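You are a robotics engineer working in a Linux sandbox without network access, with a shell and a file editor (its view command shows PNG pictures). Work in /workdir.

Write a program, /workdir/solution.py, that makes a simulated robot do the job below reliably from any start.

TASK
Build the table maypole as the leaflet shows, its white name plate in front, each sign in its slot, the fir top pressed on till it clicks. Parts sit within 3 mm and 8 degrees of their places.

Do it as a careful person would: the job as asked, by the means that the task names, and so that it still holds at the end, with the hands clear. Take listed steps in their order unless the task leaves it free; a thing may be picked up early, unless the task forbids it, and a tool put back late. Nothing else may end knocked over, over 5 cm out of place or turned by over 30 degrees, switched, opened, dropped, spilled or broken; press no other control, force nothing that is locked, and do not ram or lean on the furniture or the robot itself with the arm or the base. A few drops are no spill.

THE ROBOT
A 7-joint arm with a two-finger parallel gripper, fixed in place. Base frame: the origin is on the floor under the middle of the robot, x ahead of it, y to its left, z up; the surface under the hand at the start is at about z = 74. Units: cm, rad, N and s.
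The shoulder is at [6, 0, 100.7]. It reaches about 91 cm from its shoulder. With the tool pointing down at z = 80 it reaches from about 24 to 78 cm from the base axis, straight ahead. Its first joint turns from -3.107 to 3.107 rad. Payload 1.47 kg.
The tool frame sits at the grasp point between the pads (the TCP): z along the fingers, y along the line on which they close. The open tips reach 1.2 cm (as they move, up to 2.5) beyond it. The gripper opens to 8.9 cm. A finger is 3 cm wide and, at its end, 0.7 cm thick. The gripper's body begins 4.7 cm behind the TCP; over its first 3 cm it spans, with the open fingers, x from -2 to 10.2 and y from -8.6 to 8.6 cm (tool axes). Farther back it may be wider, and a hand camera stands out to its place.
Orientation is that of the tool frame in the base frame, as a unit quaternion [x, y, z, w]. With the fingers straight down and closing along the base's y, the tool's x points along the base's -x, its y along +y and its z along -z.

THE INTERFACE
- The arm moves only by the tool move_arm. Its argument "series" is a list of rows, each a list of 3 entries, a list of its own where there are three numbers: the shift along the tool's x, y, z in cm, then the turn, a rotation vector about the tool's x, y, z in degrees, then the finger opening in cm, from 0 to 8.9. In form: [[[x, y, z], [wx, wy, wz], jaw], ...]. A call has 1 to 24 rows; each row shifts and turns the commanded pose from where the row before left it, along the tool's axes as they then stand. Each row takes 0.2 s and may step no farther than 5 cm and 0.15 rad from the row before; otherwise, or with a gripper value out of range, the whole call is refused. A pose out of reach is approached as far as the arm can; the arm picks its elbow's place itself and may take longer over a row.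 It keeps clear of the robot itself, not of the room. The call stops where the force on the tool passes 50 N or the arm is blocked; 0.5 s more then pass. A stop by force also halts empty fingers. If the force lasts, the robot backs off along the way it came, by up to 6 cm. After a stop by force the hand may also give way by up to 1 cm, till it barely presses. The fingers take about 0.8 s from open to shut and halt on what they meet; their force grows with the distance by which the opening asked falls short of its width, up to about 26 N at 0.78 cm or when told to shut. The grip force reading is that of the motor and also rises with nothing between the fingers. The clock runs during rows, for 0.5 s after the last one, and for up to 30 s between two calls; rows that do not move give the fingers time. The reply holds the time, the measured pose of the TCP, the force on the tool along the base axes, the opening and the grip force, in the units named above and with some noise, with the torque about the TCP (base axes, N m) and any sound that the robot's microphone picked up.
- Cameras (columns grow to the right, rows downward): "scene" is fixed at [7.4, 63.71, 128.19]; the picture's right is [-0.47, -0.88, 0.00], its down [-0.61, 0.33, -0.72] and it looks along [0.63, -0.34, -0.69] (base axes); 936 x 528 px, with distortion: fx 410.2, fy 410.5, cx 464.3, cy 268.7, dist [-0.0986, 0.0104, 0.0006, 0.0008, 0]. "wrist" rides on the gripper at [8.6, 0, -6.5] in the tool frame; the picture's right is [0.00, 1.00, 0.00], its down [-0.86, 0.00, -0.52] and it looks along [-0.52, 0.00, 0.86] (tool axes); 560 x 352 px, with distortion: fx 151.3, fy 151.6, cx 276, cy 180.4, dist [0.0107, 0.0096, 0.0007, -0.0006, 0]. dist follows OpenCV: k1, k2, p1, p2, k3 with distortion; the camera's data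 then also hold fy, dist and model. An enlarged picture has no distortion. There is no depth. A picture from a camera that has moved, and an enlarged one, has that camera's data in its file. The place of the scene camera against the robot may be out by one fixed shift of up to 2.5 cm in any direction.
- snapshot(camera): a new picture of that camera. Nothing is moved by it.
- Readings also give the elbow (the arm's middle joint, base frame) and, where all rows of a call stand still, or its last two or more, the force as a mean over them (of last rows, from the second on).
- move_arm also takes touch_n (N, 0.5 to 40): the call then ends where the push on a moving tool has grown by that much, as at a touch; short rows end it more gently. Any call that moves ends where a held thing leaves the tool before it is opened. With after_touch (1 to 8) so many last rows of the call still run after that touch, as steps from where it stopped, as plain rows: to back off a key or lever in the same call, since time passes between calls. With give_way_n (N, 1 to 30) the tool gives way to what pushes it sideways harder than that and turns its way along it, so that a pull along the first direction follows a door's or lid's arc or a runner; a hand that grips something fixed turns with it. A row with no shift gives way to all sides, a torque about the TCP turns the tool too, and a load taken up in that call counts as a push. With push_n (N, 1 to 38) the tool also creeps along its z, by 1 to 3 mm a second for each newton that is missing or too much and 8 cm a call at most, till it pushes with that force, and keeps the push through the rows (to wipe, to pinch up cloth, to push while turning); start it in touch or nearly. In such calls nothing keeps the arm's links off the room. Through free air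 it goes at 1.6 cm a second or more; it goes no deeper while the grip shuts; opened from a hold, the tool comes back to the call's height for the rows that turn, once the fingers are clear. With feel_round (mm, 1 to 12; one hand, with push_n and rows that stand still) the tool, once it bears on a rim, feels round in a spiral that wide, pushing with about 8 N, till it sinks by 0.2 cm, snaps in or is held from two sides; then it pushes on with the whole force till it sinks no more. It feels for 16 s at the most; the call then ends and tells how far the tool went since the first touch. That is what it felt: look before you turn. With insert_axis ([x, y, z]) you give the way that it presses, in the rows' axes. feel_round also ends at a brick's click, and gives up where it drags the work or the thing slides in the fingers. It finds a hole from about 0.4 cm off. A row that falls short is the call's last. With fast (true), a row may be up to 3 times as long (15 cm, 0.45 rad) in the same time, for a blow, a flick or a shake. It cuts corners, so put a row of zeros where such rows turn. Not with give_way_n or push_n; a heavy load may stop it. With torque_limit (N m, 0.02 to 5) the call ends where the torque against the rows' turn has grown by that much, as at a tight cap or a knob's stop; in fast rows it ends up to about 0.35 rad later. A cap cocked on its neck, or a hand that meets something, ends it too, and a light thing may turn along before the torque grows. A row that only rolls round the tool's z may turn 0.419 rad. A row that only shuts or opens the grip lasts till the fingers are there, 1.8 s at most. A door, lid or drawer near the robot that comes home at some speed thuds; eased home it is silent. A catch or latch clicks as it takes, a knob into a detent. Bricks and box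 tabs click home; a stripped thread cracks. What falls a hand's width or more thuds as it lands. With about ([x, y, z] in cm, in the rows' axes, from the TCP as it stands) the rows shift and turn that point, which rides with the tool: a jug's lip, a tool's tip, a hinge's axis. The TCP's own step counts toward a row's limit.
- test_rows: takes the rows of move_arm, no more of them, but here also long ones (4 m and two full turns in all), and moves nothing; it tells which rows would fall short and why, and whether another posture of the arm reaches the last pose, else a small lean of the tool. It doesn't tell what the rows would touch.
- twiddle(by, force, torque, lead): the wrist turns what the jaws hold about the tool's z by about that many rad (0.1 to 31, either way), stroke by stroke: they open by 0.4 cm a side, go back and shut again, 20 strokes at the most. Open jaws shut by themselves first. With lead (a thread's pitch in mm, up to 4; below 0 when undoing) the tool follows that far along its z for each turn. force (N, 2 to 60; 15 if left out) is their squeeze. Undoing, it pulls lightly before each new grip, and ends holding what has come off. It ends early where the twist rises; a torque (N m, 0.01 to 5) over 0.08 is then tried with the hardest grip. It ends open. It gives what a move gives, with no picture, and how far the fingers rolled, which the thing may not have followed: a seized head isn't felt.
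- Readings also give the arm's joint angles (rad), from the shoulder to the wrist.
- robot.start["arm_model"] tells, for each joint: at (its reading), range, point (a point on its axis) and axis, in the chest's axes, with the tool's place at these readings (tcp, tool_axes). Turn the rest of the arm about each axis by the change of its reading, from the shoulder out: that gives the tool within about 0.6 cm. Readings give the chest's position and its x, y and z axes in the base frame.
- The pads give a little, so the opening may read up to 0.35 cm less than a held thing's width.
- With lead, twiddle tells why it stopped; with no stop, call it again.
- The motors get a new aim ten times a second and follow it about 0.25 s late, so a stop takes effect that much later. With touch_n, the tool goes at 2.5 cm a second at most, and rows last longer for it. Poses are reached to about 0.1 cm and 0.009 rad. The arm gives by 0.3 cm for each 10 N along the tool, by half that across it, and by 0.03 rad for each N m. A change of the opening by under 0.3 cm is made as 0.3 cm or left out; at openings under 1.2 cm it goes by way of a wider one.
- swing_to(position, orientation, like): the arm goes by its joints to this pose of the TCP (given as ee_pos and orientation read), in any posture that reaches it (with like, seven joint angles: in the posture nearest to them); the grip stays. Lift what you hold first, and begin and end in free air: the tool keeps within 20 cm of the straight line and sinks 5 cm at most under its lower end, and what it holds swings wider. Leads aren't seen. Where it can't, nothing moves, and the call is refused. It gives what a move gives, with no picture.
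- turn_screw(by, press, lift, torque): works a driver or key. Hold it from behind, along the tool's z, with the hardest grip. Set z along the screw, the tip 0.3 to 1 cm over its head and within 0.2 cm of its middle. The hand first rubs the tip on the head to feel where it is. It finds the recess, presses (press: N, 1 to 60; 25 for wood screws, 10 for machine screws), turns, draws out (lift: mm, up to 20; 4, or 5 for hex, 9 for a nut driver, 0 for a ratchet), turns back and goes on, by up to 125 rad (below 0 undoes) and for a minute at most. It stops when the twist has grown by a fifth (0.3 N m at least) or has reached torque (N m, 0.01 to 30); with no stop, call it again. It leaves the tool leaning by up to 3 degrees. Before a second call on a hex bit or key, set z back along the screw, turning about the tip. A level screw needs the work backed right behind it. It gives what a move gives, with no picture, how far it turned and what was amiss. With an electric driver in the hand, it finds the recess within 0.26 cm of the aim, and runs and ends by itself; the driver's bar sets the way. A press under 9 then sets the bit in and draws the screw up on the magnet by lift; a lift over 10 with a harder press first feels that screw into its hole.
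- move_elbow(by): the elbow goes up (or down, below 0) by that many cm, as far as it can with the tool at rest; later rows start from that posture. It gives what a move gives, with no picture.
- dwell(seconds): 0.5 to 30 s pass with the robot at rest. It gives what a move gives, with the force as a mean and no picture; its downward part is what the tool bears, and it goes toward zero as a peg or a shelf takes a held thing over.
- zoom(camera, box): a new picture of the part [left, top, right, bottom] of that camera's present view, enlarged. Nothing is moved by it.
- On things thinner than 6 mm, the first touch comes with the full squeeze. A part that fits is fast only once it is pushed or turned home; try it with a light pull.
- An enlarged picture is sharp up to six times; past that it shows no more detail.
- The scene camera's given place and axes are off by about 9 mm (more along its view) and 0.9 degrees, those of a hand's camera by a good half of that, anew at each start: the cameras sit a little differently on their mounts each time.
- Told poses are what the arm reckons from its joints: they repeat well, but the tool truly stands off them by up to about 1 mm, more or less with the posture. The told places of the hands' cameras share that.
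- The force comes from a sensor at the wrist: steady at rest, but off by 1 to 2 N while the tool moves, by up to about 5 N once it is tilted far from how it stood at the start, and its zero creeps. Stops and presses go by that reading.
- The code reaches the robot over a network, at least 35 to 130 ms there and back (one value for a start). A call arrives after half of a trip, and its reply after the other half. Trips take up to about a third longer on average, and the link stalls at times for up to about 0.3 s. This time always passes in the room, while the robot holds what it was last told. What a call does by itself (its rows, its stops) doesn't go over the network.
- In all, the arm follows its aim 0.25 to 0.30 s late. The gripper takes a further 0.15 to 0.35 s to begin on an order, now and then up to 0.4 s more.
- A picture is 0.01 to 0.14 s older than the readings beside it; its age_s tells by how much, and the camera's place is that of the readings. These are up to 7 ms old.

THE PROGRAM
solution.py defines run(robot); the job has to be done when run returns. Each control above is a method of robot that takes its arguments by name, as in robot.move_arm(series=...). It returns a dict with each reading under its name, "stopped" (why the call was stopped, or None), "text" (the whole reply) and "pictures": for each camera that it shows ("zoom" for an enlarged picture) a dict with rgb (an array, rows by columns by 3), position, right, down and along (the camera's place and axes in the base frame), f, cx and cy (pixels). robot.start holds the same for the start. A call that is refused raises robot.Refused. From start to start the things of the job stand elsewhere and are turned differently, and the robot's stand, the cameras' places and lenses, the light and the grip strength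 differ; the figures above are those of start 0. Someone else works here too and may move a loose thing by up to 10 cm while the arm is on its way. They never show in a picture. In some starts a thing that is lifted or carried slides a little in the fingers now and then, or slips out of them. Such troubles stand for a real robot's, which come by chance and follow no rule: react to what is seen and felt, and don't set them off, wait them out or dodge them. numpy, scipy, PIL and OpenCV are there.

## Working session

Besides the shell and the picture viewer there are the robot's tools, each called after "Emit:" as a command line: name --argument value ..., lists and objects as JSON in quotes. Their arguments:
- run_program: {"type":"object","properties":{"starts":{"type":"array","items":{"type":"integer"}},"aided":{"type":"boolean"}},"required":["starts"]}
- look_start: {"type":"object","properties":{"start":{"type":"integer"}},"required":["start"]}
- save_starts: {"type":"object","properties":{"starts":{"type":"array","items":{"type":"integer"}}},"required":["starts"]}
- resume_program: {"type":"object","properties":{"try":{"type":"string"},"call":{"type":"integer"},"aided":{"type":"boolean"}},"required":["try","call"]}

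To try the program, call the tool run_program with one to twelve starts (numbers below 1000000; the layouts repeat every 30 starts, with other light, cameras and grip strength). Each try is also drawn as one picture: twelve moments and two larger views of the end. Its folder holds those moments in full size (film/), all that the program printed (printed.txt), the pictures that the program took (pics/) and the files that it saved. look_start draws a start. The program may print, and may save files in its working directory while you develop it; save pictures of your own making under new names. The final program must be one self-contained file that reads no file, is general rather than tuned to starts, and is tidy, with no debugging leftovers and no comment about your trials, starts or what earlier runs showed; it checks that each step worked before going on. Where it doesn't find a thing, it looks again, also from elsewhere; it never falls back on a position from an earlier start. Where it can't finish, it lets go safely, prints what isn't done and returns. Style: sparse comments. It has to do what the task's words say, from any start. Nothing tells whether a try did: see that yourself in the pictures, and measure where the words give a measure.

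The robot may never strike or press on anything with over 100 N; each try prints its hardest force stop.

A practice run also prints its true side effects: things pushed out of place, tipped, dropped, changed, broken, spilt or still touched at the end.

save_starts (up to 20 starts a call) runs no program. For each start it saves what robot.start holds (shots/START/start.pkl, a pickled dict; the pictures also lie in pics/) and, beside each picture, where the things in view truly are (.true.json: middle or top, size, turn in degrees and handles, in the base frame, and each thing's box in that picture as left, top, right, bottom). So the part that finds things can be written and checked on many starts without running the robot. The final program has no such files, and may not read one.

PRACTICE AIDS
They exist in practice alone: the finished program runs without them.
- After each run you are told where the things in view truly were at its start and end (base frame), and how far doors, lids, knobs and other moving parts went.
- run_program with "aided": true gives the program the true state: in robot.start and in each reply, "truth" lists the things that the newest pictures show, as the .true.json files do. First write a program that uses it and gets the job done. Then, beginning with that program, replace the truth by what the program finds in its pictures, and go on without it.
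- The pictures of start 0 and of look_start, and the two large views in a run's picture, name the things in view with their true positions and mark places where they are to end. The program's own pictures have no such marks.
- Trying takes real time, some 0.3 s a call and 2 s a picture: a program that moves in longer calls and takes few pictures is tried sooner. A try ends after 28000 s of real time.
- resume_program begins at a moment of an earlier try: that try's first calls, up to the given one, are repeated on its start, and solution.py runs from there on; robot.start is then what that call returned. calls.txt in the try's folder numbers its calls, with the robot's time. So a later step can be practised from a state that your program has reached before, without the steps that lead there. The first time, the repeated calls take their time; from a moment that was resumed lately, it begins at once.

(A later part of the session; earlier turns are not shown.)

```bash
cd /workdir && cat src/c_vision.py src/d_find.py
```

```text
# ---------------------------------------------------------------- seeing

FINE = (0.3, 0.2, 0.12, 0.07, 0.05)


def colour_maps(image):
    """How well each pixel suits each colour; the image is scaled so that the table is (1, 1, 1)."""
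    r, g, b = cv2.split(image)
    total = r + g + b + 0.03
    x, y, light = (r - g) / total, (g - b) / total, total / 3
    strength, hue = np.hypot(x, y), np.degrees(np.arctan2(y, x))

    def within(v, a, b, c, d):
        return np.minimum(ramp(v, a, b), ramp(v, d, c))
    red = within(hue, -35, -20, 10, 18) * ramp(strength, 0.14, 0.26)
    pale = ramp(strength, 0.125, 0.085)
    white = pale * np.maximum(ramp(light, 1.05, 1.3), 0.8 * ramp(x + y, 0.02, 0.045) * ramp(light, 0.35, 0.55))
    return np.array([
        np.full_like(r, 0.6),
        within(hue, 85, 105, 165, 180) * ramp(strength, 0.035, 0.085),
        red,
        within(hue, 2, 12, 29, 37) * within(strength, 0.06, 0.11, 0.38, 0.5) * ramp(light, 1.3, 1.0),
        within(hue, 27, 36, 60, 72) * within(strength, 0.065, 0.105, 0.3, 0.38),
        within(hue, 44, 52, 80, 92) * ramp(strength, 0.18, 0.28),
        within(hue, -170, -150, -95, -75) * ramp(strength, 0.05, 0.11),
        white,
        ramp(light, 0.55, 0.33) * ramp(strength, 0.22, 0.13),
        np.minimum(red + white, 1),
        ramp(strength, 0.075, 0.04) * ramp(light, 0.25, 0.4)], np.float16)


class Sight:
    """What a camera would take in that sits at mount on the hand, with the hand at that pose and holding load."""

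    def __init__(self, picture, hand, mount, jaw, load=None):
        self.hand, self.mount, self.jaw, self.load = hand, mount, jaw, load
        self.f, self.centre = picture['f'], np.array([picture['cx'], picture['cy']])
        self.size = np.array(picture['rgb'].shape[1::-1])

    @property
    def camera(self):
        return self.hand @ self.mount

    def project(self, points):
        p = apply(inv(self.camera), points)
        return self.centre + self.f * p[..., :2] / np.maximum(p[..., 2:], 0.01)

    def inside(self, pixels, margin=2):
        return np.all((pixels > margin) & (pixels < self.size - 1 - margin), axis=-1)

    def scale(self, point):
        """Pixels to the cm at that point."""
        return self.f / max(apply(inv(self.camera), point)[2], 1.0)


class View(Sight):
    """An undistorted picture."""

    def __init__(self, picture, hand, mount, table_colour, jaw):
        super().__init__(picture, hand, mount, jaw)
        self.image = cv2.GaussianBlur(picture['rgb'].astype(np.float32) / np.float32(table_colour), (0, 0), 0.7)
        self.colours = colour_maps(self.image)
        level = np.sqrt(cv2.blur(self.image.mean(2), (9, 9)) + 0.1)[..., None]
        self.gx = cv2.Scharr(self.image, cv2.CV_32F, 1, 0) / (32 * level)
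        self.gy = cv2.Scharr(self.image, cv2.CV_32F, 0, 1) / (32 * level)
        self.spread = {}

    def maps(self, slack):
        """Colour maps, then edge maps for eight directions, widened by about slack pixels."""
        slack = int(np.round(1.5 ** np.round(np.log(max(slack, 1)) / np.log(1.5))))
        if slack not in self.spread:
            xx, yy, xy = dot(self.gx, self.gx), dot(self.gy, self.gy), dot(self.gx, self.gy)
            strength = np.sqrt(np.hypot(xx - yy, 2 * xy))
            angle = np.arctan2(2 * xy, xx - yy)
            disc = cv2.getStructuringElement(cv2.MORPH_ELLIPSE, (slack // 2 * 2 + 1,) * 2)
            edges = [cv2.dilate(np.float32(ramp(strength, 0.015, 0.11) * ramp(np.cos(angle - k * np.pi / 4), 0.3, 0.9)),
                                disc) for k in range(8)]
            blurred = [cv2.GaussianBlur(m, (0, 0), 0.5 * slack) for m in list(np.float32(self.colours)) + edges]
            self.spread[slack] = np.uint8(255 * np.array(blurred))
        return self.spread[slack]


def sample(image, pixels):
    pixels = np.float32(pixels)
    return cv2.remap(image, pixels[..., 0], pixels[..., 1], cv2.INTER_CUBIC, borderMode=cv2.BORDER_REPLICATE)


def in_sight(shape, T, view, points, others):
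    """Which of the shape's points lie in the picture, hidden by nothing."""
    eye, world = view.camera[:3, 3], apply(T, points)
    seen = np.flatnonzero(view.inside(view.project(world)))
    target = apply(T, shape.middle)
    blockers = [(shape, T, -0.012)] + [(s, P, 0.06) for s, P in others]
    blockers += [(FINGER, view.hand @ P, 0.05) for P in finger_poses(view.jaw)]
    if view.load:
        blockers.append((view.load[0], view.hand @ view.load[1], 0.15))
    for other, P, grow in blockers:
        middle = apply(P, other.middle) - eye
        along = np.clip(middle @ (target - eye) / np.sum((target - eye) ** 2), 0, 1)
        if len(seen) and np.linalg.norm(middle - along * (target - eye)) < other.radius + shape.radius:
            back = inv(P)
            seen = seen[~other.hides(apply(back, eye), apply(back, world[seen]), grow)]
    return seen


def outline(shape, T, view, others=()):
    """The visible edge points, and in the picture their places and outward normals."""
    e = shape.edges
    eye = apply(inv(T), view.camera[:3, 3])
    rays = unit(eye - e[:, :3])
    c1, c2 = dot(rays, e[:, 6:9]), dot(rays, e[:, 9:12])
    brink = (c1 > 0) != (c2 > 0)
    index = np.flatnonzero(brink | (e[:, 17] > 0) & (np.minimum(c1, c2) > 0.12))
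    index = index[in_sight(shape, T, view, e[index, :3], others)]
    e, rays, brink = e[index], rays[index], brink[index]
    n1, n2, inward = e[:, 6:9], e[:, 9:12], e[:, 12:15]
    across = unit(np.cross(rays, e[:, 3:6]))
    across *= np.where(dot(across, inward) > 0, -1, 1)[:, None]
    # a rounded edge shows a little inside the sharp one
    bulge = np.where(brink[:, None], across, -inward)
    points = e[:, :3] + e[:, 18:] * (bulge - (n1 + n2) / (1 + dot(n1, n2))[:, None])
    pixels = view.project(apply(T, points))
    tangent = unit(view.project(apply(T, points + 0.01 * e[:, 3:6])) - pixels)
    normal = np.c_[-tangent[:, 1], tangent[:, 0]]
    normal *= np.sign(dot(normal, view.project(apply(T, points + 0.01 * across)) - pixels))[:, None]
    crease = ~brink & (dot(n1, n2) < 0.99)
    return points, pixels, normal, e[:, 15].astype(int), e[:, 16] * np.where(crease, 0.3, 1.0), index


def surface(shape, T, view, others=(), most=400):
    eye = apply(inv(T), view.camera[:3, 3])
    index = np.flatnonzero((dot(unit(eye - shape.points), shape.normals) > 0.2) & (shape.colours != ANY))[:most]
    seen = index[in_sight(shape, T, view, shape.points[index], others)]
    return shape.points[seen], shape.colours[seen], len(seen) / max(len(index), 1)


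def match(shape, T, view, reach, others=()):
    """Looks up to reach cm to both sides of each edge point for that edge in the picture."""
    points, pixels, normal, colour, weight, index = outline(shape, T, view, others)
    if not len(points):
        return points, pixels, normal, weight, weight, index
    span = max(2.0, reach * view.scale(apply(T, shape.middle)))
    t = np.arange(-np.ceil(span) - 1, np.ceil(span) + 1.1, 0.5)
    line = pixels[:, None] + t[:, None] * normal[:, None]
    gx, gy = sample(view.gx, line), sample(view.gy, line)
    nx, ny = normal[:, :1, None], normal[:, 1:, None]
    step = np.linalg.norm(gx * nx + gy * ny, axis=2)
    clean = np.maximum(step - 1.2 * np.linalg.norm(gx * ny - gy * nx, axis=2) - 0.008, 0)
    within = np.clip(np.round(line - 2.5 * normal[:, None]), 0, view.size - 1).astype(int)
    merit = clean / (clean + 0.05) * (0.4 + 0.6 * view.colours[colour[:, None], within[..., 1], within[..., 0]])
    merit = merit[:, 2:-2] * ((step[:, 2:-2] >= step[:, 1:-3]) & (step[:, 2:-2] > step[:, 3:-1]))
    k = np.argmax(merit * np.exp(-(t[2:-2] / span) ** 2), axis=1)
    rows = np.arange(len(k))
    before, peak, after = step[rows, k], step[rows, k + 2], step[rows, k + 4]
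    offset = t[k + 2] + np.clip(0.5 * (after - before) / np.maximum(2 * peak - before - after, 1e-6), -0.5, 0.5)
    return points, pixels + offset[:, None] * normal, normal, weight * merit[rows, k], weight, index


def refine(shape, T, views, spread, others=(), reaches=FINE, prior=None, frame=None):
    """Fits the shape's edges to the views.

    spread tells how far the pose may be from prior along and about the axes of frame,
    by default the base's axes at the shape's origin.
    """
    prior = T if prior is None else prior
    frame = pose(prior[:3, 3]) if frame is None else frame
    change = inv(frame) @ T @ inv(prior) @ frame
    x = np.r_[change[:3, 3], rotvec(change[:3, :3])]
    stiffness = np.diag(1 / np.square(np.maximum(spread, 1e-5)))
    for reach in reaches:
        matches = [(view, match(shape, T, view, reach, others)) for view in views]
        for _ in range(4):
            H, g = stiffness.copy(), -stiffness @ x
            for view, (points, found, normal, weight, _, _) in matches:
                camera, world = view.camera, apply(T, points)
                p = apply(inv(camera), world)
                pull = np.c_[normal, -dot(normal, p[:, :2]) / p[:, 2]] * view.f / p[:, 2:] @ camera[:3, :3].T
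                J = np.hstack([pull @ frame[:3, :3], np.cross(world - apply(frame, x[:3]), pull) @ frame[:3, :3]])
                error = dot(found - view.project(world), normal)
                width = max(0.7, 0.4 * reach * view.scale(apply(T, shape.middle)))
                w = 6 * weight / (1 + (error / width) ** 2) ** 2
                H += J.T @ (J * w[:, None])
                g += J.T @ (w * error)
            x += np.linalg.solve(H, g)
            T = frame @ pose(x[:3], rot(x[3:])) @ inv(frame) @ prior
    return T


def agreement(shape, T, views, others=()):
    """From 0 to 1: how well the edges and the colours in the views bear out the pose."""
    hit = length = good = count = 0.0
    for view in views:
        points, found, normal, weight, full, _ = match(shape, T, view, 0.08, others)
        error = dot(found - view.project(apply(T, points)), normal)
        width = max(1.2, 0.04 * view.scale(apply(T, shape.middle)))
        hit += np.sum(np.minimum(3 * weight, full) * np.exp(-(error / width) ** 2))
        length += full.sum()
        points, colours, _ = surface(shape, T, view, others)
        u, v = np.round(view.project(apply(T, points))).astype(int).T
        shaded = 0.6 * (colours == WHITE) * view.colours[BARE, v, u]  # white in the shade is as grey as the table
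        good += np.maximum(view.colours[colours, v, u], shaded).sum()
        count += len(points)
    return np.sqrt(hit / (length + 0.5) * good / (count + 5))


def scores(shape, T, offsets, views, slack, others=(), most=50):
    """A quick measure of fit for the pose T shifted by each of the offsets."""
    total, share = np.zeros((2, len(offsets))), 0.3
    for view in views:
        skin, colours, seen = surface(shape, T, view, others, most)
        if seen < 0.15:
            continue
        points, _, normal, _, weight, _ = outline(shape, T, view, others)
        if not len(points):
            continue
        k = np.searchsorted(np.cumsum(weight), (np.arange(most) + 0.5) / most * weight.sum())
        ways = len(view.colours) + np.round(np.arctan2(normal[k, 1], normal[k, 0]) * 8 / np.pi).astype(int) % 8
        maps = view.maps(slack * view.scale(apply(T, shape.middle)))
        pixels = view.project(apply(T, np.vstack([skin, points[k]])) + offsets[:, None])
        pixels = np.clip(pixels + 0.5, 0, view.size - 1).astype(int)
        values = maps[np.r_[colours, ways], pixels[..., 1], pixels[..., 0]]
        total += seen * np.array([values[:, :len(skin)].mean(1), values[:, len(skin):].mean(1)]) / 255
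        share += seen
    return np.sqrt(total[0] * total[1]) / share


def search(shape, poses, offsets, views, slack, others=()):
    """Each of the poses at its best offset, the best first."""
    found = []
    for T in poses:
        values = scores(shape, T, offsets, views, slack, others)
        found.append((values.max(), pose(offsets[values.argmax()]) @ T))
    return sorted(found, key=lambda item: -item[0])


# ---------------------------------------------------------------- finding

def colour_spots(kind, colour, views, known, centre, reach):
    """Places on the table with a patch of that colour and the kind's size that no known thing accounts for."""
    axis = np.arange(-reach, reach, 0.5)
    ground = (centre + grid(axis, axis, [0])).reshape(len(axis), len(axis), 3)
    heights = (1.2, 3.0, 4.8, 8.0)[:4 if colour == WOOD else 3] if kind in POLES else (1.0, 2.5)
    votes, count = np.zeros((2, len(axis), len(axis), len(heights)))
    for view in views:
        shown = np.float32(view.colours[colour])
        for shape, T in list(known) + [(FINGER, view.hand @ P) for P in finger_poses(view.jaw)]:
            for solid in shape.solids:
                alike = solid.colour == colour or solid.colour == STRIPED and colour in (RED, WHITE)
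                if alike or shape is LEAFLET.shape:
                    points = apply(T, shape.cloud if shape is LEAFLET.shape else solid.corners)
                    points = points[apply(inv(view.camera), points)[:, 2] > 2]
                    if len(points):
                        hull = cv2.convexHull(np.int32(view.project(points)))
                        cv2.polylines(cv2.fillConvexPoly(shown, hull, 0), [hull], True, 0, 5)
        for k, height in enumerate(heights):
            pixels = view.project(ground + height * UP)
            votes[..., k] += sample(shown, pixels) * view.inside(pixels)
            count[..., k] += view.inside(pixels)
    votes /= count + 0.3
    sigma = 0.6 * min(kind.shape.radius, 7) if colour == kind.colour else 1.5
    blobs = (cv2.GaussianBlur(votes, (0, 0), sigma) - 0.9 * cv2.GaussianBlur(votes, (0, 0), 4 * sigma)).max(2)
    peaks = (blobs == cv2.dilate(blobs, np.ones((9, 9)))) & (blobs > 0.004)
    spots = ground[peaks][np.argsort(-blobs[peaks])]
    around = np.vstack([circle(kind.shape.radius + extra, 0) for extra in (2, 5, 8)])
    return [spot for spot in spots[:40] if bareness(spot + around, views, known) > 0.25]


def best_views(views, point, most=3):
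    """The sharpest views of the point, each from another place."""
    chosen = []
    for view in sorted(views, key=lambda view: -view.f / np.linalg.norm(view.camera[:3, 3] - point)):
        if view.inside(view.project(point), 8) and all(apart(view.camera, other.camera)[0] > 1 for other in chosen):
            chosen.append(view)
    return chosen[:most]


def taken(points, things):
    """Which of the points lie within one of the things."""
    inside, middle = np.zeros(len(points), bool), points.mean(0)
    radius = np.linalg.norm(points - middle, axis=1).max()
    for shape, T in things:
        if np.linalg.norm(apply(T, shape.middle) - middle) < shape.radius + radius:
            inside |= shape.distance(apply(inv(T), points)) < 0
    return inside


def overlap(shape, T, others):
    """The share of the shape's surface that lies within the others."""
    return taken(apply(T, shape.points[:300] - 0.15 * shape.normals[:300]), others).mean()


def bareness(points, views, known):
    """How much the views show at the points of the plain table top, or of known things that stand on it."""
    values, covered = [np.zeros(1)], taken(points * (1, 1, 0) + (TABLE + 0.6) * UP, known)
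    for view in views:
        pixels = view.project(points)
        seen = view.inside(pixels)
        u, v = pixels[seen].astype(int).T
        values.append(np.maximum(view.colours[BARE, v, u], covered[seen]))
    return np.concatenate(values).mean()


def fit_resting(kind, T, views, others, tilt=0.01, rise=0.15, reaches=(0.6, 0.45, 0.3, 0.2, 0.12, 0.07)):
    frame, spread = pose(apply(T, kind.shape.middle)), [1, 1, rise, tilt, tilt, 0.5]
    if kind.round and lean(T) > 1:
        frame, spread[3] = frame @ turn(z=heading(T[:3, 2])), 0.5 if kind.colour == RED else tilt
    return refine(kind.shape, T, views, spread, others, reaches, frame=frame)


def likeness(kind, T, views, others):
    """The agreement, with due weight on the dowel that tells the tip from a section."""
    score = agreement(kind.shape, T, views, others)
    if kind in POLES:
        dowel = agreement(DOWEL, T @ shift(z=10.6 if kind is TIP else 8.9), views, others)
        return (score + dowel) / 2 if kind is TIP else score - max(dowel - 0.35, 0) * 0.6
    return score


def fit_closely(kind, T, views, others):
    """The pose near T that close views bear out best, with its likeness."""
    shape, axis = kind.shape, np.arange(-1, 1.1, 0.25)
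    centre = pose(apply(T, shape.middle))
    if kind in POLES:
        poses = [T @ turn(z=a) for a in all_round(16)]
    else:
        poses = [centre @ turn(z=a) @ inv(centre) @ T for a in np.linspace(-0.28, 0.28, int(shape.radius) // 2 * 2 + 3)]
    rough = search(shape, poses, grid(axis, axis, axis), views, 0.25, others)[:4]
    fits = [fit_resting(kind, T, views, others, 0.1, 0.5)]
    fits += [fit_resting(kind, P, views, others, 0.1, 0.5, FINE) for _, P in rough]
    return max(((likeness(kind, P, views, others), P) for P in fits), key=lambda item: item[0])


def rough_fits(kind, rests, views, known, spot):
    """Each of the rests at its best place near the spot, with its score, the best first."""
    reach = max(2.5, 0.75 * kind.shape.radius if kind.colour in (BROWN, WOOD, GREEN) or kind is TIP else 0)
    axis = np.arange(-reach, reach + 0.1, 0.5)
    offsets = grid(axis, axis, (0, 1.15, 1.6, 2.3) if kind.holds else (0,))
    if kind in SIGNS:
        offsets = offsets[~taken(spot + offsets + 0.25 * UP, known) | (offsets[:, 2] > 2)]
    return search(kind.shape, [pose(spot) @ T for T in rests], offsets, best_views(views, spot + 2 * UP), 0.5)


def leanings(kind, views, known, spot):
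    """Poses near the spot in which such a thing might be leaning on another."""
    shape, axis = kind.shape, np.arange(-0.6, 0.7, 0.3)
    rests = [kind.grounded(pose(R=R)) for R in Rotation.from_quat(DICE.normal(size=(300, 4))).as_matrix()]
    fits = rough_fits(kind, rests, views, known, spot)
    for spread, count in ((0.2, 8), (0.1, 4)):
        best = list(itertools.islice((T for _, T in fits if overlap(shape, T, known) < 0.15), count))
        best += [T @ pose(shape.middle, rot(w)) @ pose(-shape.middle) for T in best for w in DICE.normal(0, spread, (10, 3))]
        fits = search(shape, best, grid(axis, axis, axis), best_views(views, spot + 2 * UP), 0.2 + spread, known)
    return [T for _, T in fits[:2]]


def sightings(kind, views, known, spots, guesses=(), tilt=0.01):
    """Poses of such a thing at rest near the spots, or near the guesses, with their agreement, the likeliest first."""
    shape, rough = kind.shape, []
    for spot in spots:
        fits = rough_fits(kind, kind.rests, views, known, spot)[:6]
        fits = [(score, T) for score, T in fits if overlap(shape, T, known) < 0.3]
        rough += [(score - 0.07 * k, T) for k, (score, T) in enumerate(fits)]
    rough = [T for _, T in sorted(rough, key=lambda item: -item[0])]
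    found = []
    for T in rough[:16] + [T for T in guesses if overlap(shape, T, known) < 0.3]:
        near = best_views(views, apply(T, shape.middle))
        T = fit_resting(kind, T, near, known, tilt)
        if overlap(shape, T, known) < 0.3:
            around = apply(T, shape.middle) + circle(0.6 * shape.radius + 3, -1)
            found.append((likeness(kind, T, near, known) * min(0.75 + 0.6 * bareness(around, near, known), 1), T))
    return sorted(found, key=lambda item: -item[0])


def stocked(holder, signs, views):
    """From 0.6 to 1: how far the views show the signs in the slots of a holder at that pose."""
    near = best_views(views, holder[:3, 3])
    fits = [search(sign, [holder @ slot for slot in HOLDER_SLOTS], np.zeros((1, 3)), near, 0.5)[0][0] for sign in signs]
    return np.clip(0.5 + np.mean(fits or 1), 0.6, 1)


def find_leaflet(views, foot):
    poses = [foot @ shift(y=25) @ turn(z=a) for a in np.arange(-0.6, 0.61, 0.04)]
    offsets = grid(np.arange(-35, 36), np.arange(-14, 25), [0]) @ foot[:3, :3].T
    rough = search(LEAFLET.shape, poses, offsets, views, 1.0)[:4]
    fits = [fit_resting(LEAFLET, T, views, (), reaches=(1.5, 1.0, 0.6, 0.4)) for _, T in rough]
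    return max(((agreement(LEAFLET.shape, T, views), T) for T in fits), key=lambda item: item[0])


class Eyes:
    """The wrist camera."""

    def __init__(self, robot, arm):
        self.robot, self.arm = robot, arm
        self.lens = robot.snapshot(camera='wrist')['pictures']['wrist']
        self.told = inv(arm.hand) @ self.camera(self.lens)
        self.mount = self.told
        self.table_colour = None

    @staticmethod
    def camera(picture):
        axes = np.array([picture['right'], picture['down'], picture['along']]).T
        return pose(picture['position'], Rotation.from_matrix(axes).as_matrix())

    def covers(self, point):
        p = apply(inv(self.arm.hand @ self.mount), point)
        return abs(p[0]) < 1.5 * p[2] and -0.9 * p[2] < p[1] < 0.6 * p[2]

    def shoot(self, point, radius):
        """A view of all within radius of the point."""
        lens, p = self.lens, apply(inv(self.arm.hand @ self.mount), point)
        size = np.array(lens['rgb'].shape[1::-1])
        depth = max(p[2], 1.0)
        half = size * np.clip(lens['f'] * radius * np.linalg.norm(p) / depth ** 2 / size[1], 1 / 12, 1 / 2)
        centre = np.clip((lens['cx'], lens['cy']) + lens['f'] * p[:2] / depth, half, size - half)
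        picture = self.robot.zoom(camera='wrist', box=np.r_[centre - half, centre + half].tolist())['pictures']['zoom']
        if self.table_colour is None:
            self.table_colour = self.commonest_colour(picture['rgb'])
        return View(picture, self.camera(picture) @ inv(self.told), self.mount, self.table_colour, self.arm.width)

    @staticmethod
    def commonest_colour(rgb):
        h, w = rgb.shape[:2]
        pixels = np.float32(rgb[h // 5:h // 2:2, w // 4:3 * w // 4:2]).reshape(-1, 3) + 1
        logs = np.log(pixels)
        tones = np.c_[np.diff(logs) / 0.03, logs.mean(1) / 0.25]
        return np.median(pixels[max(cKDTree(tones).query_ball_point(tones[::20], 1), key=len)], axis=0)

    def calibrate(self, views, foot):
        """Finds the camera's true place on the hand from views of the foot; gives the foot's pose."""
        shape, start, axis = FOOT.shape, self.told, np.arange(-2.4, 2.5, 0.2)
        matches = []
        for view in views:
            T = search(shape, [foot], grid(axis, axis, (-1, 0, 1)), [view], 0.3)[0][1]
            matches.append(match(shape, fit_resting(FOOT, T, [view], (), rise=1), view, 0.08))

        def placed(x):
            return pose(x[6:9]) @ foot @ turn(z=x[9])

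        def errors(x):
            self.mount = pose(x[:3]) @ start @ turn(*x[3:6])
            parts = [x[:3] / 0.5, x[3:6] / 0.01]
            for view, (points, found, normal, weight, _, _) in zip(views, matches):
                view.mount = self.mount
                parts.append(np.sqrt(6 * weight) * dot(found - view.project(apply(placed(x), points)), normal))
            return np.concatenate(parts)
        x = np.zeros(10)
        for reach in (0.25, 0.12, 0.08, 0.08):
            x = least_squares(errors, x, loss='soft_l1', f_scale=0.5).x
            errors(x)
            matches = [match(shape, placed(x), view, reach) for view in views]
        note('calib', x[:3], np.degrees(x[3:6]), placed(x)[:3, 3], np.median(abs(errors(x))))  #DEV
        return placed(x)
```

```bash
cd /workdir && cat src/e_motion.py src/f_plan.py
```

```text
# ---------------------------------------------------------------- moving

def hand_boxes(jaw):
    """Boxes round the hand, as middles and half sizes. All but the fingers have a margin."""
    y, z = jaw / 2, tip_reach(jaw)
    finger = [(-1.1, 1.1, y, y + 0.85, z - 1, z), (-1.5, 1.5, y, y + 0.95, z - 2, z - 0.4),
              (-1.5, 1.5, y, y + 1.25, z - 2, z - 0.6), (-1.65, 1.65, y, y + 1.6, z - 6, z - 1.2),
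              (-1.9, 1.9, y, y + 4.4, -9, z - 4.6)]
    body = [(-2.6, 2.6, -6, 6, -9, -4.5), (-4.6, 4.6, -6, 6, -17, -7.2), (6.2, 10.8, -2.2, 2.2, -9.5, -4.1),
            (3, 9, -1.5, 1.5, -14, -8), (-7.4, -3, -3.5, 3.5, -14, -8.2)]
    boxes = np.array(finger + [(a, b, -d, -c, e, f) for a, b, c, d, e, f in finger] + body).reshape(-1, 3, 2)
    return boxes.mean(2), (boxes[..., 1] - boxes[..., 0]) / 2


def beyond(bounds, points):
    """How far the points lie outside the part of the table that the things stood on."""
    return (points[..., :2] @ bounds[:, :2].T + bounds[:, 2]).max(-1)


class Room:
    """Tells how clear of the things and the table the arm is, with that opening and that load."""

    def __init__(self, chain, table, things, bounds=None, jaw=OPEN, load=((0, 0, 0),)):
        self.chain, self.table, self.bounds, self.jaw, self.load = chain, table, bounds, jaw, load
        self.cloud = np.vstack([apply(T, shape.cloud) for shape, T in things] + [np.zeros((1, 3))])
        self.tree, self.tall = cKDTree(self.cloud), self.cloud[:, 2] > table + 6.5

    def hand_height(self, H, jaw):
        middles, halves = hand_boxes(jaw)
        return np.min(apply(H, middles)[:, 2] - halves @ np.abs(H[2, :3])) - self.table

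    def hand_gap(self, H, jaw, out=0 * UP, berth=0.0):
        """The hand's least gap at H and on its way out from there."""
        middles, halves = hand_boxes(jaw)
        low, high = (middles - halves).min(0) - 4, (middles + halves).max(0) + 4
        p, way, length = apply(inv(H), self.cloud), out @ H[:3, :3], np.linalg.norm(out)
        near = np.all((p > np.minimum(low, low + way)) & (p < np.maximum(high, high + way)), axis=1)
        p, spare, gap, way = p[near], berth * self.tall[near], 4.0, unit(way)
        for s in np.arange(0, length + 0.2, 0.4):
            gaps = (np.abs(p[:, None] - s * way - middles) - halves).max(2).min(1) - spare
            gap = gaps.min(initial=gap)
            if gap < 0:
                break
            p, spare = p[gaps < gap + length - s], spare[gaps < gap + length - s]
        return gap

    def roofs(self, points, out):
        """Whether something overhead would be hit by the points on that way out."""
        over = self.cloud[self.tall & (self.cloud[:, 2] > points[:, 2].max())]
        over = over[np.linalg.norm(over - points.mean(0), axis=1) < 22]
        shadows = [p[:, :2] - p[:, 2:] * out[:2] / out[2] for p in (over, points)]
        return cKDTree(shadows[0]).query(shadows[1])[0].min() < BERTH

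    def height(self, H):
        return min(self.hand_height(H, self.jaw), apply(H, self.load)[:, 2].min() - self.table)

    def link_gap(self, H, joints):
        line = np.vstack([spaced(joints[3], joints[4], 3), spaced(joints[4], joints[6], 3), joints[[4, 6]],
                          apply(H, [(0, 0, -19), (0, 0, -25)])])
        return min(self.tree.query(line, distance_upper_bound=11.0)[0].min(), line[:, 2].min() - self.table) - 7.0

    def gap(self, q):
        H, joints, _ = self.chain.forward(q)
        load_gap = self.tree.query(apply(H, self.load), distance_upper_bound=4.0)[0].min()
        stand_gap = self.chain.range(H[:3, 3]) - 22
        return min(self.hand_gap(H, self.jaw), self.link_gap(H, joints), self.height(H), load_gap, stand_gap)

    def route(self, start, goal, care=1.0, clear=2.5, cruise=9.5):
        """Joint positions between which straight moves lead from start to goal; care scales the gaps near these."""
        chain, ends, nodes = self.chain, np.array([start, goal]), [start, goal]
        for q, rise, inward in itertools.product((start, goal, (start + goal) / 2), (4, 9, 15, 24), (-9, 0, 8, 18)):
            H = chain.forward(q)[0]
            nodes.append(chain.solve(pose(rise * UP - inward * unit((H[:3, 3] - chain.shoulder) * (1, 1, 0))) @ H, q))
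        for t in DICE.random(30):
            q = start + t * (goal - start) + DICE.normal(size=7) * (0.3, 0.3, 0, 0.3, 0.2, 0.2, 0.5)
            nodes.append(q if chain.allows(q) else None)
        nodes = np.array([q for q in nodes if q is not None])
        slack = np.array([min(gap - 0.25, care * gap) for gap in map(self.gap, ends)])
        hands = np.array([chain.forward(q)[0] for q in ends])
        heights = np.array([self.height(H) for H in hands]) - 1.5

        def free(q):
            H = chain.forward(q)[0]
            floor = min(cruise, np.min(heights + 0.6 * np.linalg.norm(hands[:, :2, 3] - H[:2, 3], axis=1)))
            margin = min(clear, np.min(slack + 0.15 * care * np.linalg.norm((ends - q) * LEVERS, axis=1)))
            return self.height(H) > floor and self.gap(q) > margin
        nodes = nodes[[free(q) for q in nodes]]
        lengths = np.linalg.norm((nodes[:, None] - nodes) * LEVERS, axis=2) + 4
        if len(self.load) > 1:  # it is better carried over the table than over its edge
            lengths += 4 * np.maximum(beyond(self.bounds, np.array([chain.forward(q)[0][:3, 3] for q in nodes])) + 6, 0)
        proven = set()
        while True:
            before = dijkstra(lengths, indices=1, return_predecessors=True)[1]
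            if before[0] < 0 and care < 1:
                raise NoWay('no clear way for the arm')
            if before[0] < 0:
                return self.route(start, goal, 0.4)
            path = [0]
            while path[-1] != 1:
                path.append(before[path[-1]])
            for a, b in sorted(set(zip(path, path[1:])) - proven):
                steps = DICE.permutation(spaced(nodes[a] * LEVERS, nodes[b] * LEVERS, 1.5)) / LEVERS
                if not all(free(q) for q in steps):
                    lengths[a, b] = lengths[b, a] = 0
                    break
                proven.add((a, b))
            else:
                return nodes[path]


class Arm:
    """The robot's controls and its newest readings."""

    def __init__(self, robot):
        self.robot, self.chain = robot, Chain(robot.start)
        self.clicked = False
        self.read(robot.start)
        self.aim, self.jaw = self.hand, OPEN

    def read(self, reply):
        self.hand = pose(reply['ee_pos'], Rotation.from_quat(reply['orientation']).as_matrix())
        self.joints = np.array(reply['joint angles'])
        self.width = reply['grip_width']
        self.force = np.array(reply.get('mean force', reply['force']))
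        self.clicked |= any(sound in str(reply.get('heard')) for sound in ('snap', 'click'))
        self.reply = reply

    def call(self, control, **arguments):
        try:
            self.read(control(**arguments))
        except self.robot.Refused as refusal:
            self.aim = self.hand
            raise NoWay(str(refusal))

    def posture(self):
        q = self.chain.solve(self.aim, self.joints, strict=False)
        return self.joints if q is None else q

    def follow(self, poses, slack=1.5, **options):
        """Goes through the poses; tells whether it got to the end."""
        for k in range(0, len(poses), 24):
            rows = []
            for T in poses[k:k + 24]:
                step = inv(self.aim) @ T
                rows.append([step[:3, 3].tolist(), np.degrees(rotvec(step[:3, :3])).tolist(), float(self.jaw)])
                self.aim = T
            self.call(self.robot.move_arm, series=rows, **options)
            if self.reply['stopped'] or apart(self.hand, self.aim)[0] > slack:
                self.aim = self.hand
                return False
        return True

    def line(self, T, step=3.0, **options):
        distance, angle = apart(self.aim, T)
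        n = int(max(distance / step, angle / 0.13)) + 1
        return self.follow([blend(self.aim, T, (k + 1) / n) for k in range(n)], **options)

    def set_jaw(self, opening):
        self.jaw = min(opening, OPEN)
        self.follow([self.aim])

    def swing(self, T, q):
        self.call(self.robot.swing_to, position=T[:3, 3].tolist(), like=q.tolist(),
                  orientation=Rotation.from_matrix(T[:3, :3]).as_quat().tolist())
        self.aim = self.hand

    def travel(self, T, room):
        """Goes to T round all that is in the way; gently, if it carries something."""
        start, goal = self.posture(), self.chain.solve(T)
        if goal is None:
            goal = self.chain.solve(T, self.joints)
        if goal is None:
            raise NoWay('a pose is out of reach')
        path, pace = room.route(start, goal), 0.5 if len(room.load) > 1 else 1
        for a, b in zip(path, path[1:]):
            fine = [self.chain.forward(a + t * (b - a))[0] for t in np.linspace(0, 1, 21)]
            n = int(20 * max(max(d / 4.5, w / 0.135) for d, w in map(apart, fine, fine[1:])) / pace) + 1
            if not self.follow([self.chain.forward(a + (k + 1) / n * (b - a))[0] for k in range(n)]):
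                raise Trouble('the arm was stopped on its way')
            if abs(self.joints[2]) > 0.3 and room.gap(b) > 2.4:
                self.swing(self.aim, b)

    def settle(self, T, point):
        """Goes to T, and then trims the place of that point of the tool's frame."""
        self.line(T, step=1.0, touch_n=6)
        for _ in range(5):
            error = apply(T, point) - apply(self.hand, point)
            if np.linalg.norm(error * (1, 1, 0.4)) < 0.04 or np.linalg.norm(error) > 0.6:
                break
            self.line(pose(0.8 * error) @ self.aim)


# ---------------------------------------------------------------- planning grips

# tool is the tool's pose in the part's frame; out leads to where the hand comes from.
Grip = namedtuple('Grip', 'cost tool hold opening out', defaults=(OPEN, UP))


def finger_corners(H, jaw):
    corners = [(x, y, z) for x, z in ((1.5, -0.4), (1.1, 0), (-1.1, 0), (-1.5, -0.4)) for y in (0, 0.75)]
    return np.vstack([apply(H @ P, corners) for P in finger_poses(jaw)])


def finger_low(H, jaw):
    return finger_corners(H, jaw)[:, 2].min()


def grips(kind, T, bearing, final):
    """The ways to hold a part that lies at T, at that bearing from the robot; the plainest first."""
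    found, upright = [], lean(T) < 0.35
    tilts = np.radians(np.arange(-105, 106, 7.5) if final else np.arange(-180, 180, 7.5))
    for hold in (hold for hold in kind.holds if hold.final or not final):
        yaws = np.array(hold.yaws)
        if hold.round:
            yaws = bearing - heading(T[:3, 0]) + yaws if abs(T[2, 2]) > 0.94 else heading(T[2]) + np.array([0, HALF])
        floor = max(kind.shape.bottom(T) + 0.12, T[2, 3] + hold.floor if upright else 0)
        for yaw, tilt in itertools.product(yaws, tilts):
            H = T @ pose(hold.point) @ hold.side @ hand_pose(0, yaw, tilt)
            if H[2, 2] < -0.4:
                H = H @ shift(np.clip(1.6 * H[2, 0], -0.8, 0.8), 0, hold.depth - tip_reach(hold.width))
                lift = max(0, floor - finger_low(H, hold.width))
                cost = (2 if final else 0.5) * abs(tilt) + np.arccos(min(-H[2, 2], 1)) + hold.cost
                if lift * abs(H[2, 1]) < 0.35:
                    found.append(Grip(cost, inv(T) @ shift(z=lift) @ H, hold))
    return sorted(found, key=lambda grip: grip.cost)


def headroom(shape, T, H):
    """How far the hand has to rise from H to be clear of the part at T."""
    return max(shape.top(T) - finger_low(H, 2) + 3, 6)


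def ways_out(H, rise):
    """Straight up from H, or else back along the fingers."""
    return [rise * UP] + [-1.5 * rise * H[:3, 2]] * bool(H[2, 2] > -0.9)


def strain(room, H, out, width, openings, berth=BERTH):
    """How awkward it is to come to H and work the fingers there, and with which opening; or None."""
    fits = room.hand_height(H, width) > -0.15 and room.hand_gap(H, width) > (0 if berth else -0.15)
    q = room.chain.solve(H) if fits else None
    if q is None or room.chain.solve(pose(out) @ H, q) is None or room.link_gap(H, room.chain.forward(q)[1]) < 0:
        return None
    best, stretch = None, 2 * max(0.9 - q[3], 0) + 4 * max(0.35 - q[5], 0)
    for k, spare in enumerate(openings):
        opening = min(width + spare, OPEN)
        gap = room.hand_gap(H, opening, out, berth)
        cost = 0.4 * k + 1.5 * max(0.7 - gap, 0) + 0.05 * q[6] ** 2 + 0.1 * q[4] ** 2 + stretch
        if gap > 0.05 and finger_low(H, opening) > room.table and (best is None or cost < best[0]):
            best = cost, opening
        if best and gap > 0.7:
            break
    return best


def picks(room, kind, T, final):
    """The grips that the arm can take on a part at T; a scant one will do if it is not the final one."""
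    own, height = Room(room.chain, room.table, [(kind.shape, T)]), kind.shape.bottom(T) - room.table
    cloud, socketed = apply(T, kind.shape.cloud), height > 3 or lean(T) < 0.35 and kind in (*SIGNS, TIP)

    def variants(grip):
        for short, aside in [(0, 0)] if final else itertools.product((0, 0.4, 0.8), (0, 0.7, -0.7)):
            tool, width = grip.tool @ shift(aside, 0, -short), grip.hold.width
            (x, _, z), H = apply(inv(tool), grip.hold.point), T @ tool
            if abs(x) < 1.45 - abs(aside) / 2 and z < tip_reach(width) - 0.1 and own.hand_gap(H, width + 0.8) > 0:
                for k, out in enumerate(ways_out(H, headroom(kind.shape, T, H))[:1 if socketed else 2]):
                    effort = strain(room, H, out, width, (2.4, 1.4, 0.8), BERTH * (height < 6))
                    if effort and (height > 6 or not room.roofs(cloud, out)):
                        yield Grip(grip.cost + effort[0] + 2 * abs(aside) + 3 * short + k, tool, grip.hold, effort[1], out)
    for grip in grips(kind, T, room.chain.bearing(T[:3, 3]), final):
        yield from itertools.islice(variants(grip), 1)


def seating(room, step, goal, tool, width):
    """The cost of the best of the part's like poses at the goal, its turn, and the opening that lets go; or None."""
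    options, folds = [], step.kind.folds
    for k in range(folds):
        T = goal @ turn(z=k * FULL / folds)
        rise = max(step.depth + 4, headroom(step.kind.shape, T, T @ tool))
        effort = strain(room, T @ tool, rise * UP, width, (1.4, 0.4), 0)
        if effort:
            line_of_sight = spaced(T[:3, 3] + step.depth * UP, apply(T @ tool, CAMERA), 0.5)[4:]
            flaws = 0.8 * (k > 0) + 3 * (room.tree.query(line_of_sight)[0].min() < 0.6) if step.kind in SIGNS else 0
            options.append((effort[0] + flaws, turn(z=k * FULL / folds), effort[1]))
    return min(options, key=lambda option: option[0], default=None)


def direct_grip(room, seat_room, step, T, goal, choices=16):
    """A grip that takes the part from T straight to its seat, or None."""
    options = []
    for grip in picks(room, step.kind, T, final=True):
        seat = seating(seat_room, step, goal, grip.tool, grip.hold.width)
        if seat:
            options.append(grip._replace(cost=grip.cost + seat[0]))
            if len(options) >= choices:
                break
    return min(options, key=lambda grip: grip.cost, default=None)


def layings(kind, T, spots):
    """Poses in which the part, now at T, could be put down; a flat one may be left to tip the rest of the way."""
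    if kind.folds == 2:
        normal = T[:3, 1 if kind in SIGNS else 2]
        tips = sorted((unit(np.cross(face, UP)) * np.arccos(np.clip(face[2], -1, 1)) for face in (normal, -normal)
                       if face[2] > -0.8), key=np.linalg.norm)
        rests = [turn(*share * tip) @ T for share in (1, 0.75, 0.55) for tip in tips if share == 1 or tip @ tip > 0.1]
    else:
        tilted = [turn(y=a) @ turn(z=b) for a in (0.45, 0.8, lean(kind.rests[-1])) for b in all_round(8)]
        rests = [turn()] + (tilted * (kind in WREATHS) + [kind.levelled(T)]) * bool(lean(T) > 0.6)
    for rest, spot, k in itertools.product(rests, spots, (0, 1, -1, 2, -2, 3, -3, 4, -4, 5, -5, 6)):
        yield pose(spot) @ kind.grounded(turn(z=(k + DICE.uniform(-0.4, 0.4)) * FULL / 12) @ rest)


def can_lay(room, kind, T, tool, width):
    if T[2, :3] @ tool[:3, 2] > -0.25:
        return False
    fall = max(room.table + 0.05 - finger_low(T @ tool, width + 0.6), 0)
    H = shift(z=fall) @ T @ tool
    out = headroom(kind.shape, T, H) * UP - 1.6 * H[:3, 2]
    return fall < (1 if kind in SIGNS else 0.25) and strain(room, H, out, width, (0.6,))


def openness(room, shape, T, others, way):
    """How well the part would lie after each cm that it can slide that way from T."""
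    cloud, middle, merits = apply(T, shape.cloud), apply(T, shape.middle), []
    plan, tall = cKDTree(room.cloud[:, :2]), cKDTree(room.cloud[room.tall, :2])
    for move in np.outer(np.arange(10), way):
        if overlap(shape, pose(move + 0.2 * UP) @ T, others) > overlap(shape, T, others) + 0.02:
            break
        space, end = np.minimum(plan.query((cloud + move)[:, :2])[0], 4), middle + move
        remote = max(abs(room.chain.range(end) - 48), 14) + 4 * max(beyond(room.bounds, end), -3)
        merits.append(space.min() + space.mean() + min(tall.query(end[:2])[0], 8) - remote / 2 - 0.1 * len(merits))
    return merits


def slides(room, shape, T, others, drag):
    """How the shut fingers could push the part into the open, or drag it by its top: pose, move and way out."""
    cloud, middle, own, plans = apply(T, shape.cloud), apply(T, shape.middle), Room(room.chain, 0, [(shape, T)]), []
    hands = []  # with their lowest point at the origin
    for tilt in np.linspace(0, 1.1, 500):
        H = hand_pose(0, FULL * DICE.random(), tilt) @ turn(z=DICE.choice(all_round(8)))
        corners = finger_corners(H, 0)
        H = pose(-corners[corners[:, 2] < corners[:, 2].min() + 0.05].mean(0)) @ H
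        if room.hand_height(pose(middle) @ H, 0) > 0 and room.chain.solve(pose(middle) @ H) is not None:
            hands.append((tilt, H))
    for way in apply(turn(z=DICE.random()), circle(1, 0, 16)):
        merits, longest = openness(room, shape, T, others, way), 1
        spot = cloud[np.linalg.norm((cloud - middle - 0.9 * way)[:, :2], axis=1) < 0.6]
        for tilt, H in hands:
            if drag:
                H = pose(np.r_[spot[:, :2].mean(0), spot[:, 2].max()]) @ H
            else:
                H = pose(np.r_[middle[:2], shape.bottom(T) + 0.2 + DICE.random() ** 2 * (np.ptp(cloud[:, 2]) - 0.6)]) @ H
                while own.hand_gap(H, 0) < 0.15:
                    H = pose(-0.4 * way) @ H
            clear = (room.hand_gap(pose(k * way) @ H, 0, berth=BERTH) > 0.05 for k in range(len(merits)))
            length = len(list(itertools.takewhile(bool, clear))) - 1
            if length > longest:
                best = 2 + np.argmax(merits[2:length + 1])
                for out in ways_out(H, 7):
                    if (drag or own.hand_gap(H, 0, out) > 0) and all(
                            strain(room, pose(k * way) @ H, out, 0, (0,)) for k in (0, best)):
                        plans.append((merits[best] - tilt + DICE.random(), H, best * way, out))
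                        longest = length
                        break
            if longest >= len(merits) - 1:
                break
    return [plan[1:] for plan in sorted(plans, key=lambda plan: -plan[0])]


def viewpoints(room, hand, kind, T, others, beside=None):
    """Poses of the hand from which the camera sees the thing well, and from another side than beside."""
    shape, options = kind.shape, []
    target, distance = apply(T, shape.middle), max(18.0, 2.5 * shape.radius)
    points = apply(T, shape.points[:30] + 0.1 * shape.normals[:30])
    near = [(s, inv(P)) for s, P in others if np.linalg.norm(apply(P, s.middle) - target) < s.radius + distance]
    for slant, around in itertools.product((0.42, 0.75), all_round(12)):
        way = apply(turn(z=around) @ turn(y=slant), UP)
        alike = 0 if beside is None else way @ unit(beside - target)
        if alike > 0.95:
            continue
        eye = target + distance * way
        hidden = np.any([s.hides(apply(B, eye), apply(B, points)) for s, B in near], axis=0).mean()
        endwise = 0 if kind.round else abs(way @ T[:3, 0])
        flaws = 6 * hidden + slant + 3 * endwise + 10 * max(alike - 0.7, 0)
        bearing = room.chain.bearing(eye)
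        for side, pitch, back in itertools.product((azimuth(hand), bearing, bearing + 1.3, bearing - 1.3),
                                                   (0.05, 0.33), (0, 5, 11)):
            outward = way @ (np.cos(side), np.sin(side), 0)
            H = hand_pose(eye + back * way, side, pitch - np.arctan2(outward, way[2])) @ pose(-CAMERA)
            far, angle = apart(hand, H)
            options.append((flaws + far / 40 + 0.7 * angle + back / 8 + 0.2 * abs(wrap(side - bearing)), H))
    for _, H in sorted(options, key=lambda option: option[0]):
        q = room.chain.solve(H) if room.height(H) > 7 and room.hand_gap(H, room.jaw) > 3 else None
        if q is not None and room.gap(q) > 3:
            yield H
```

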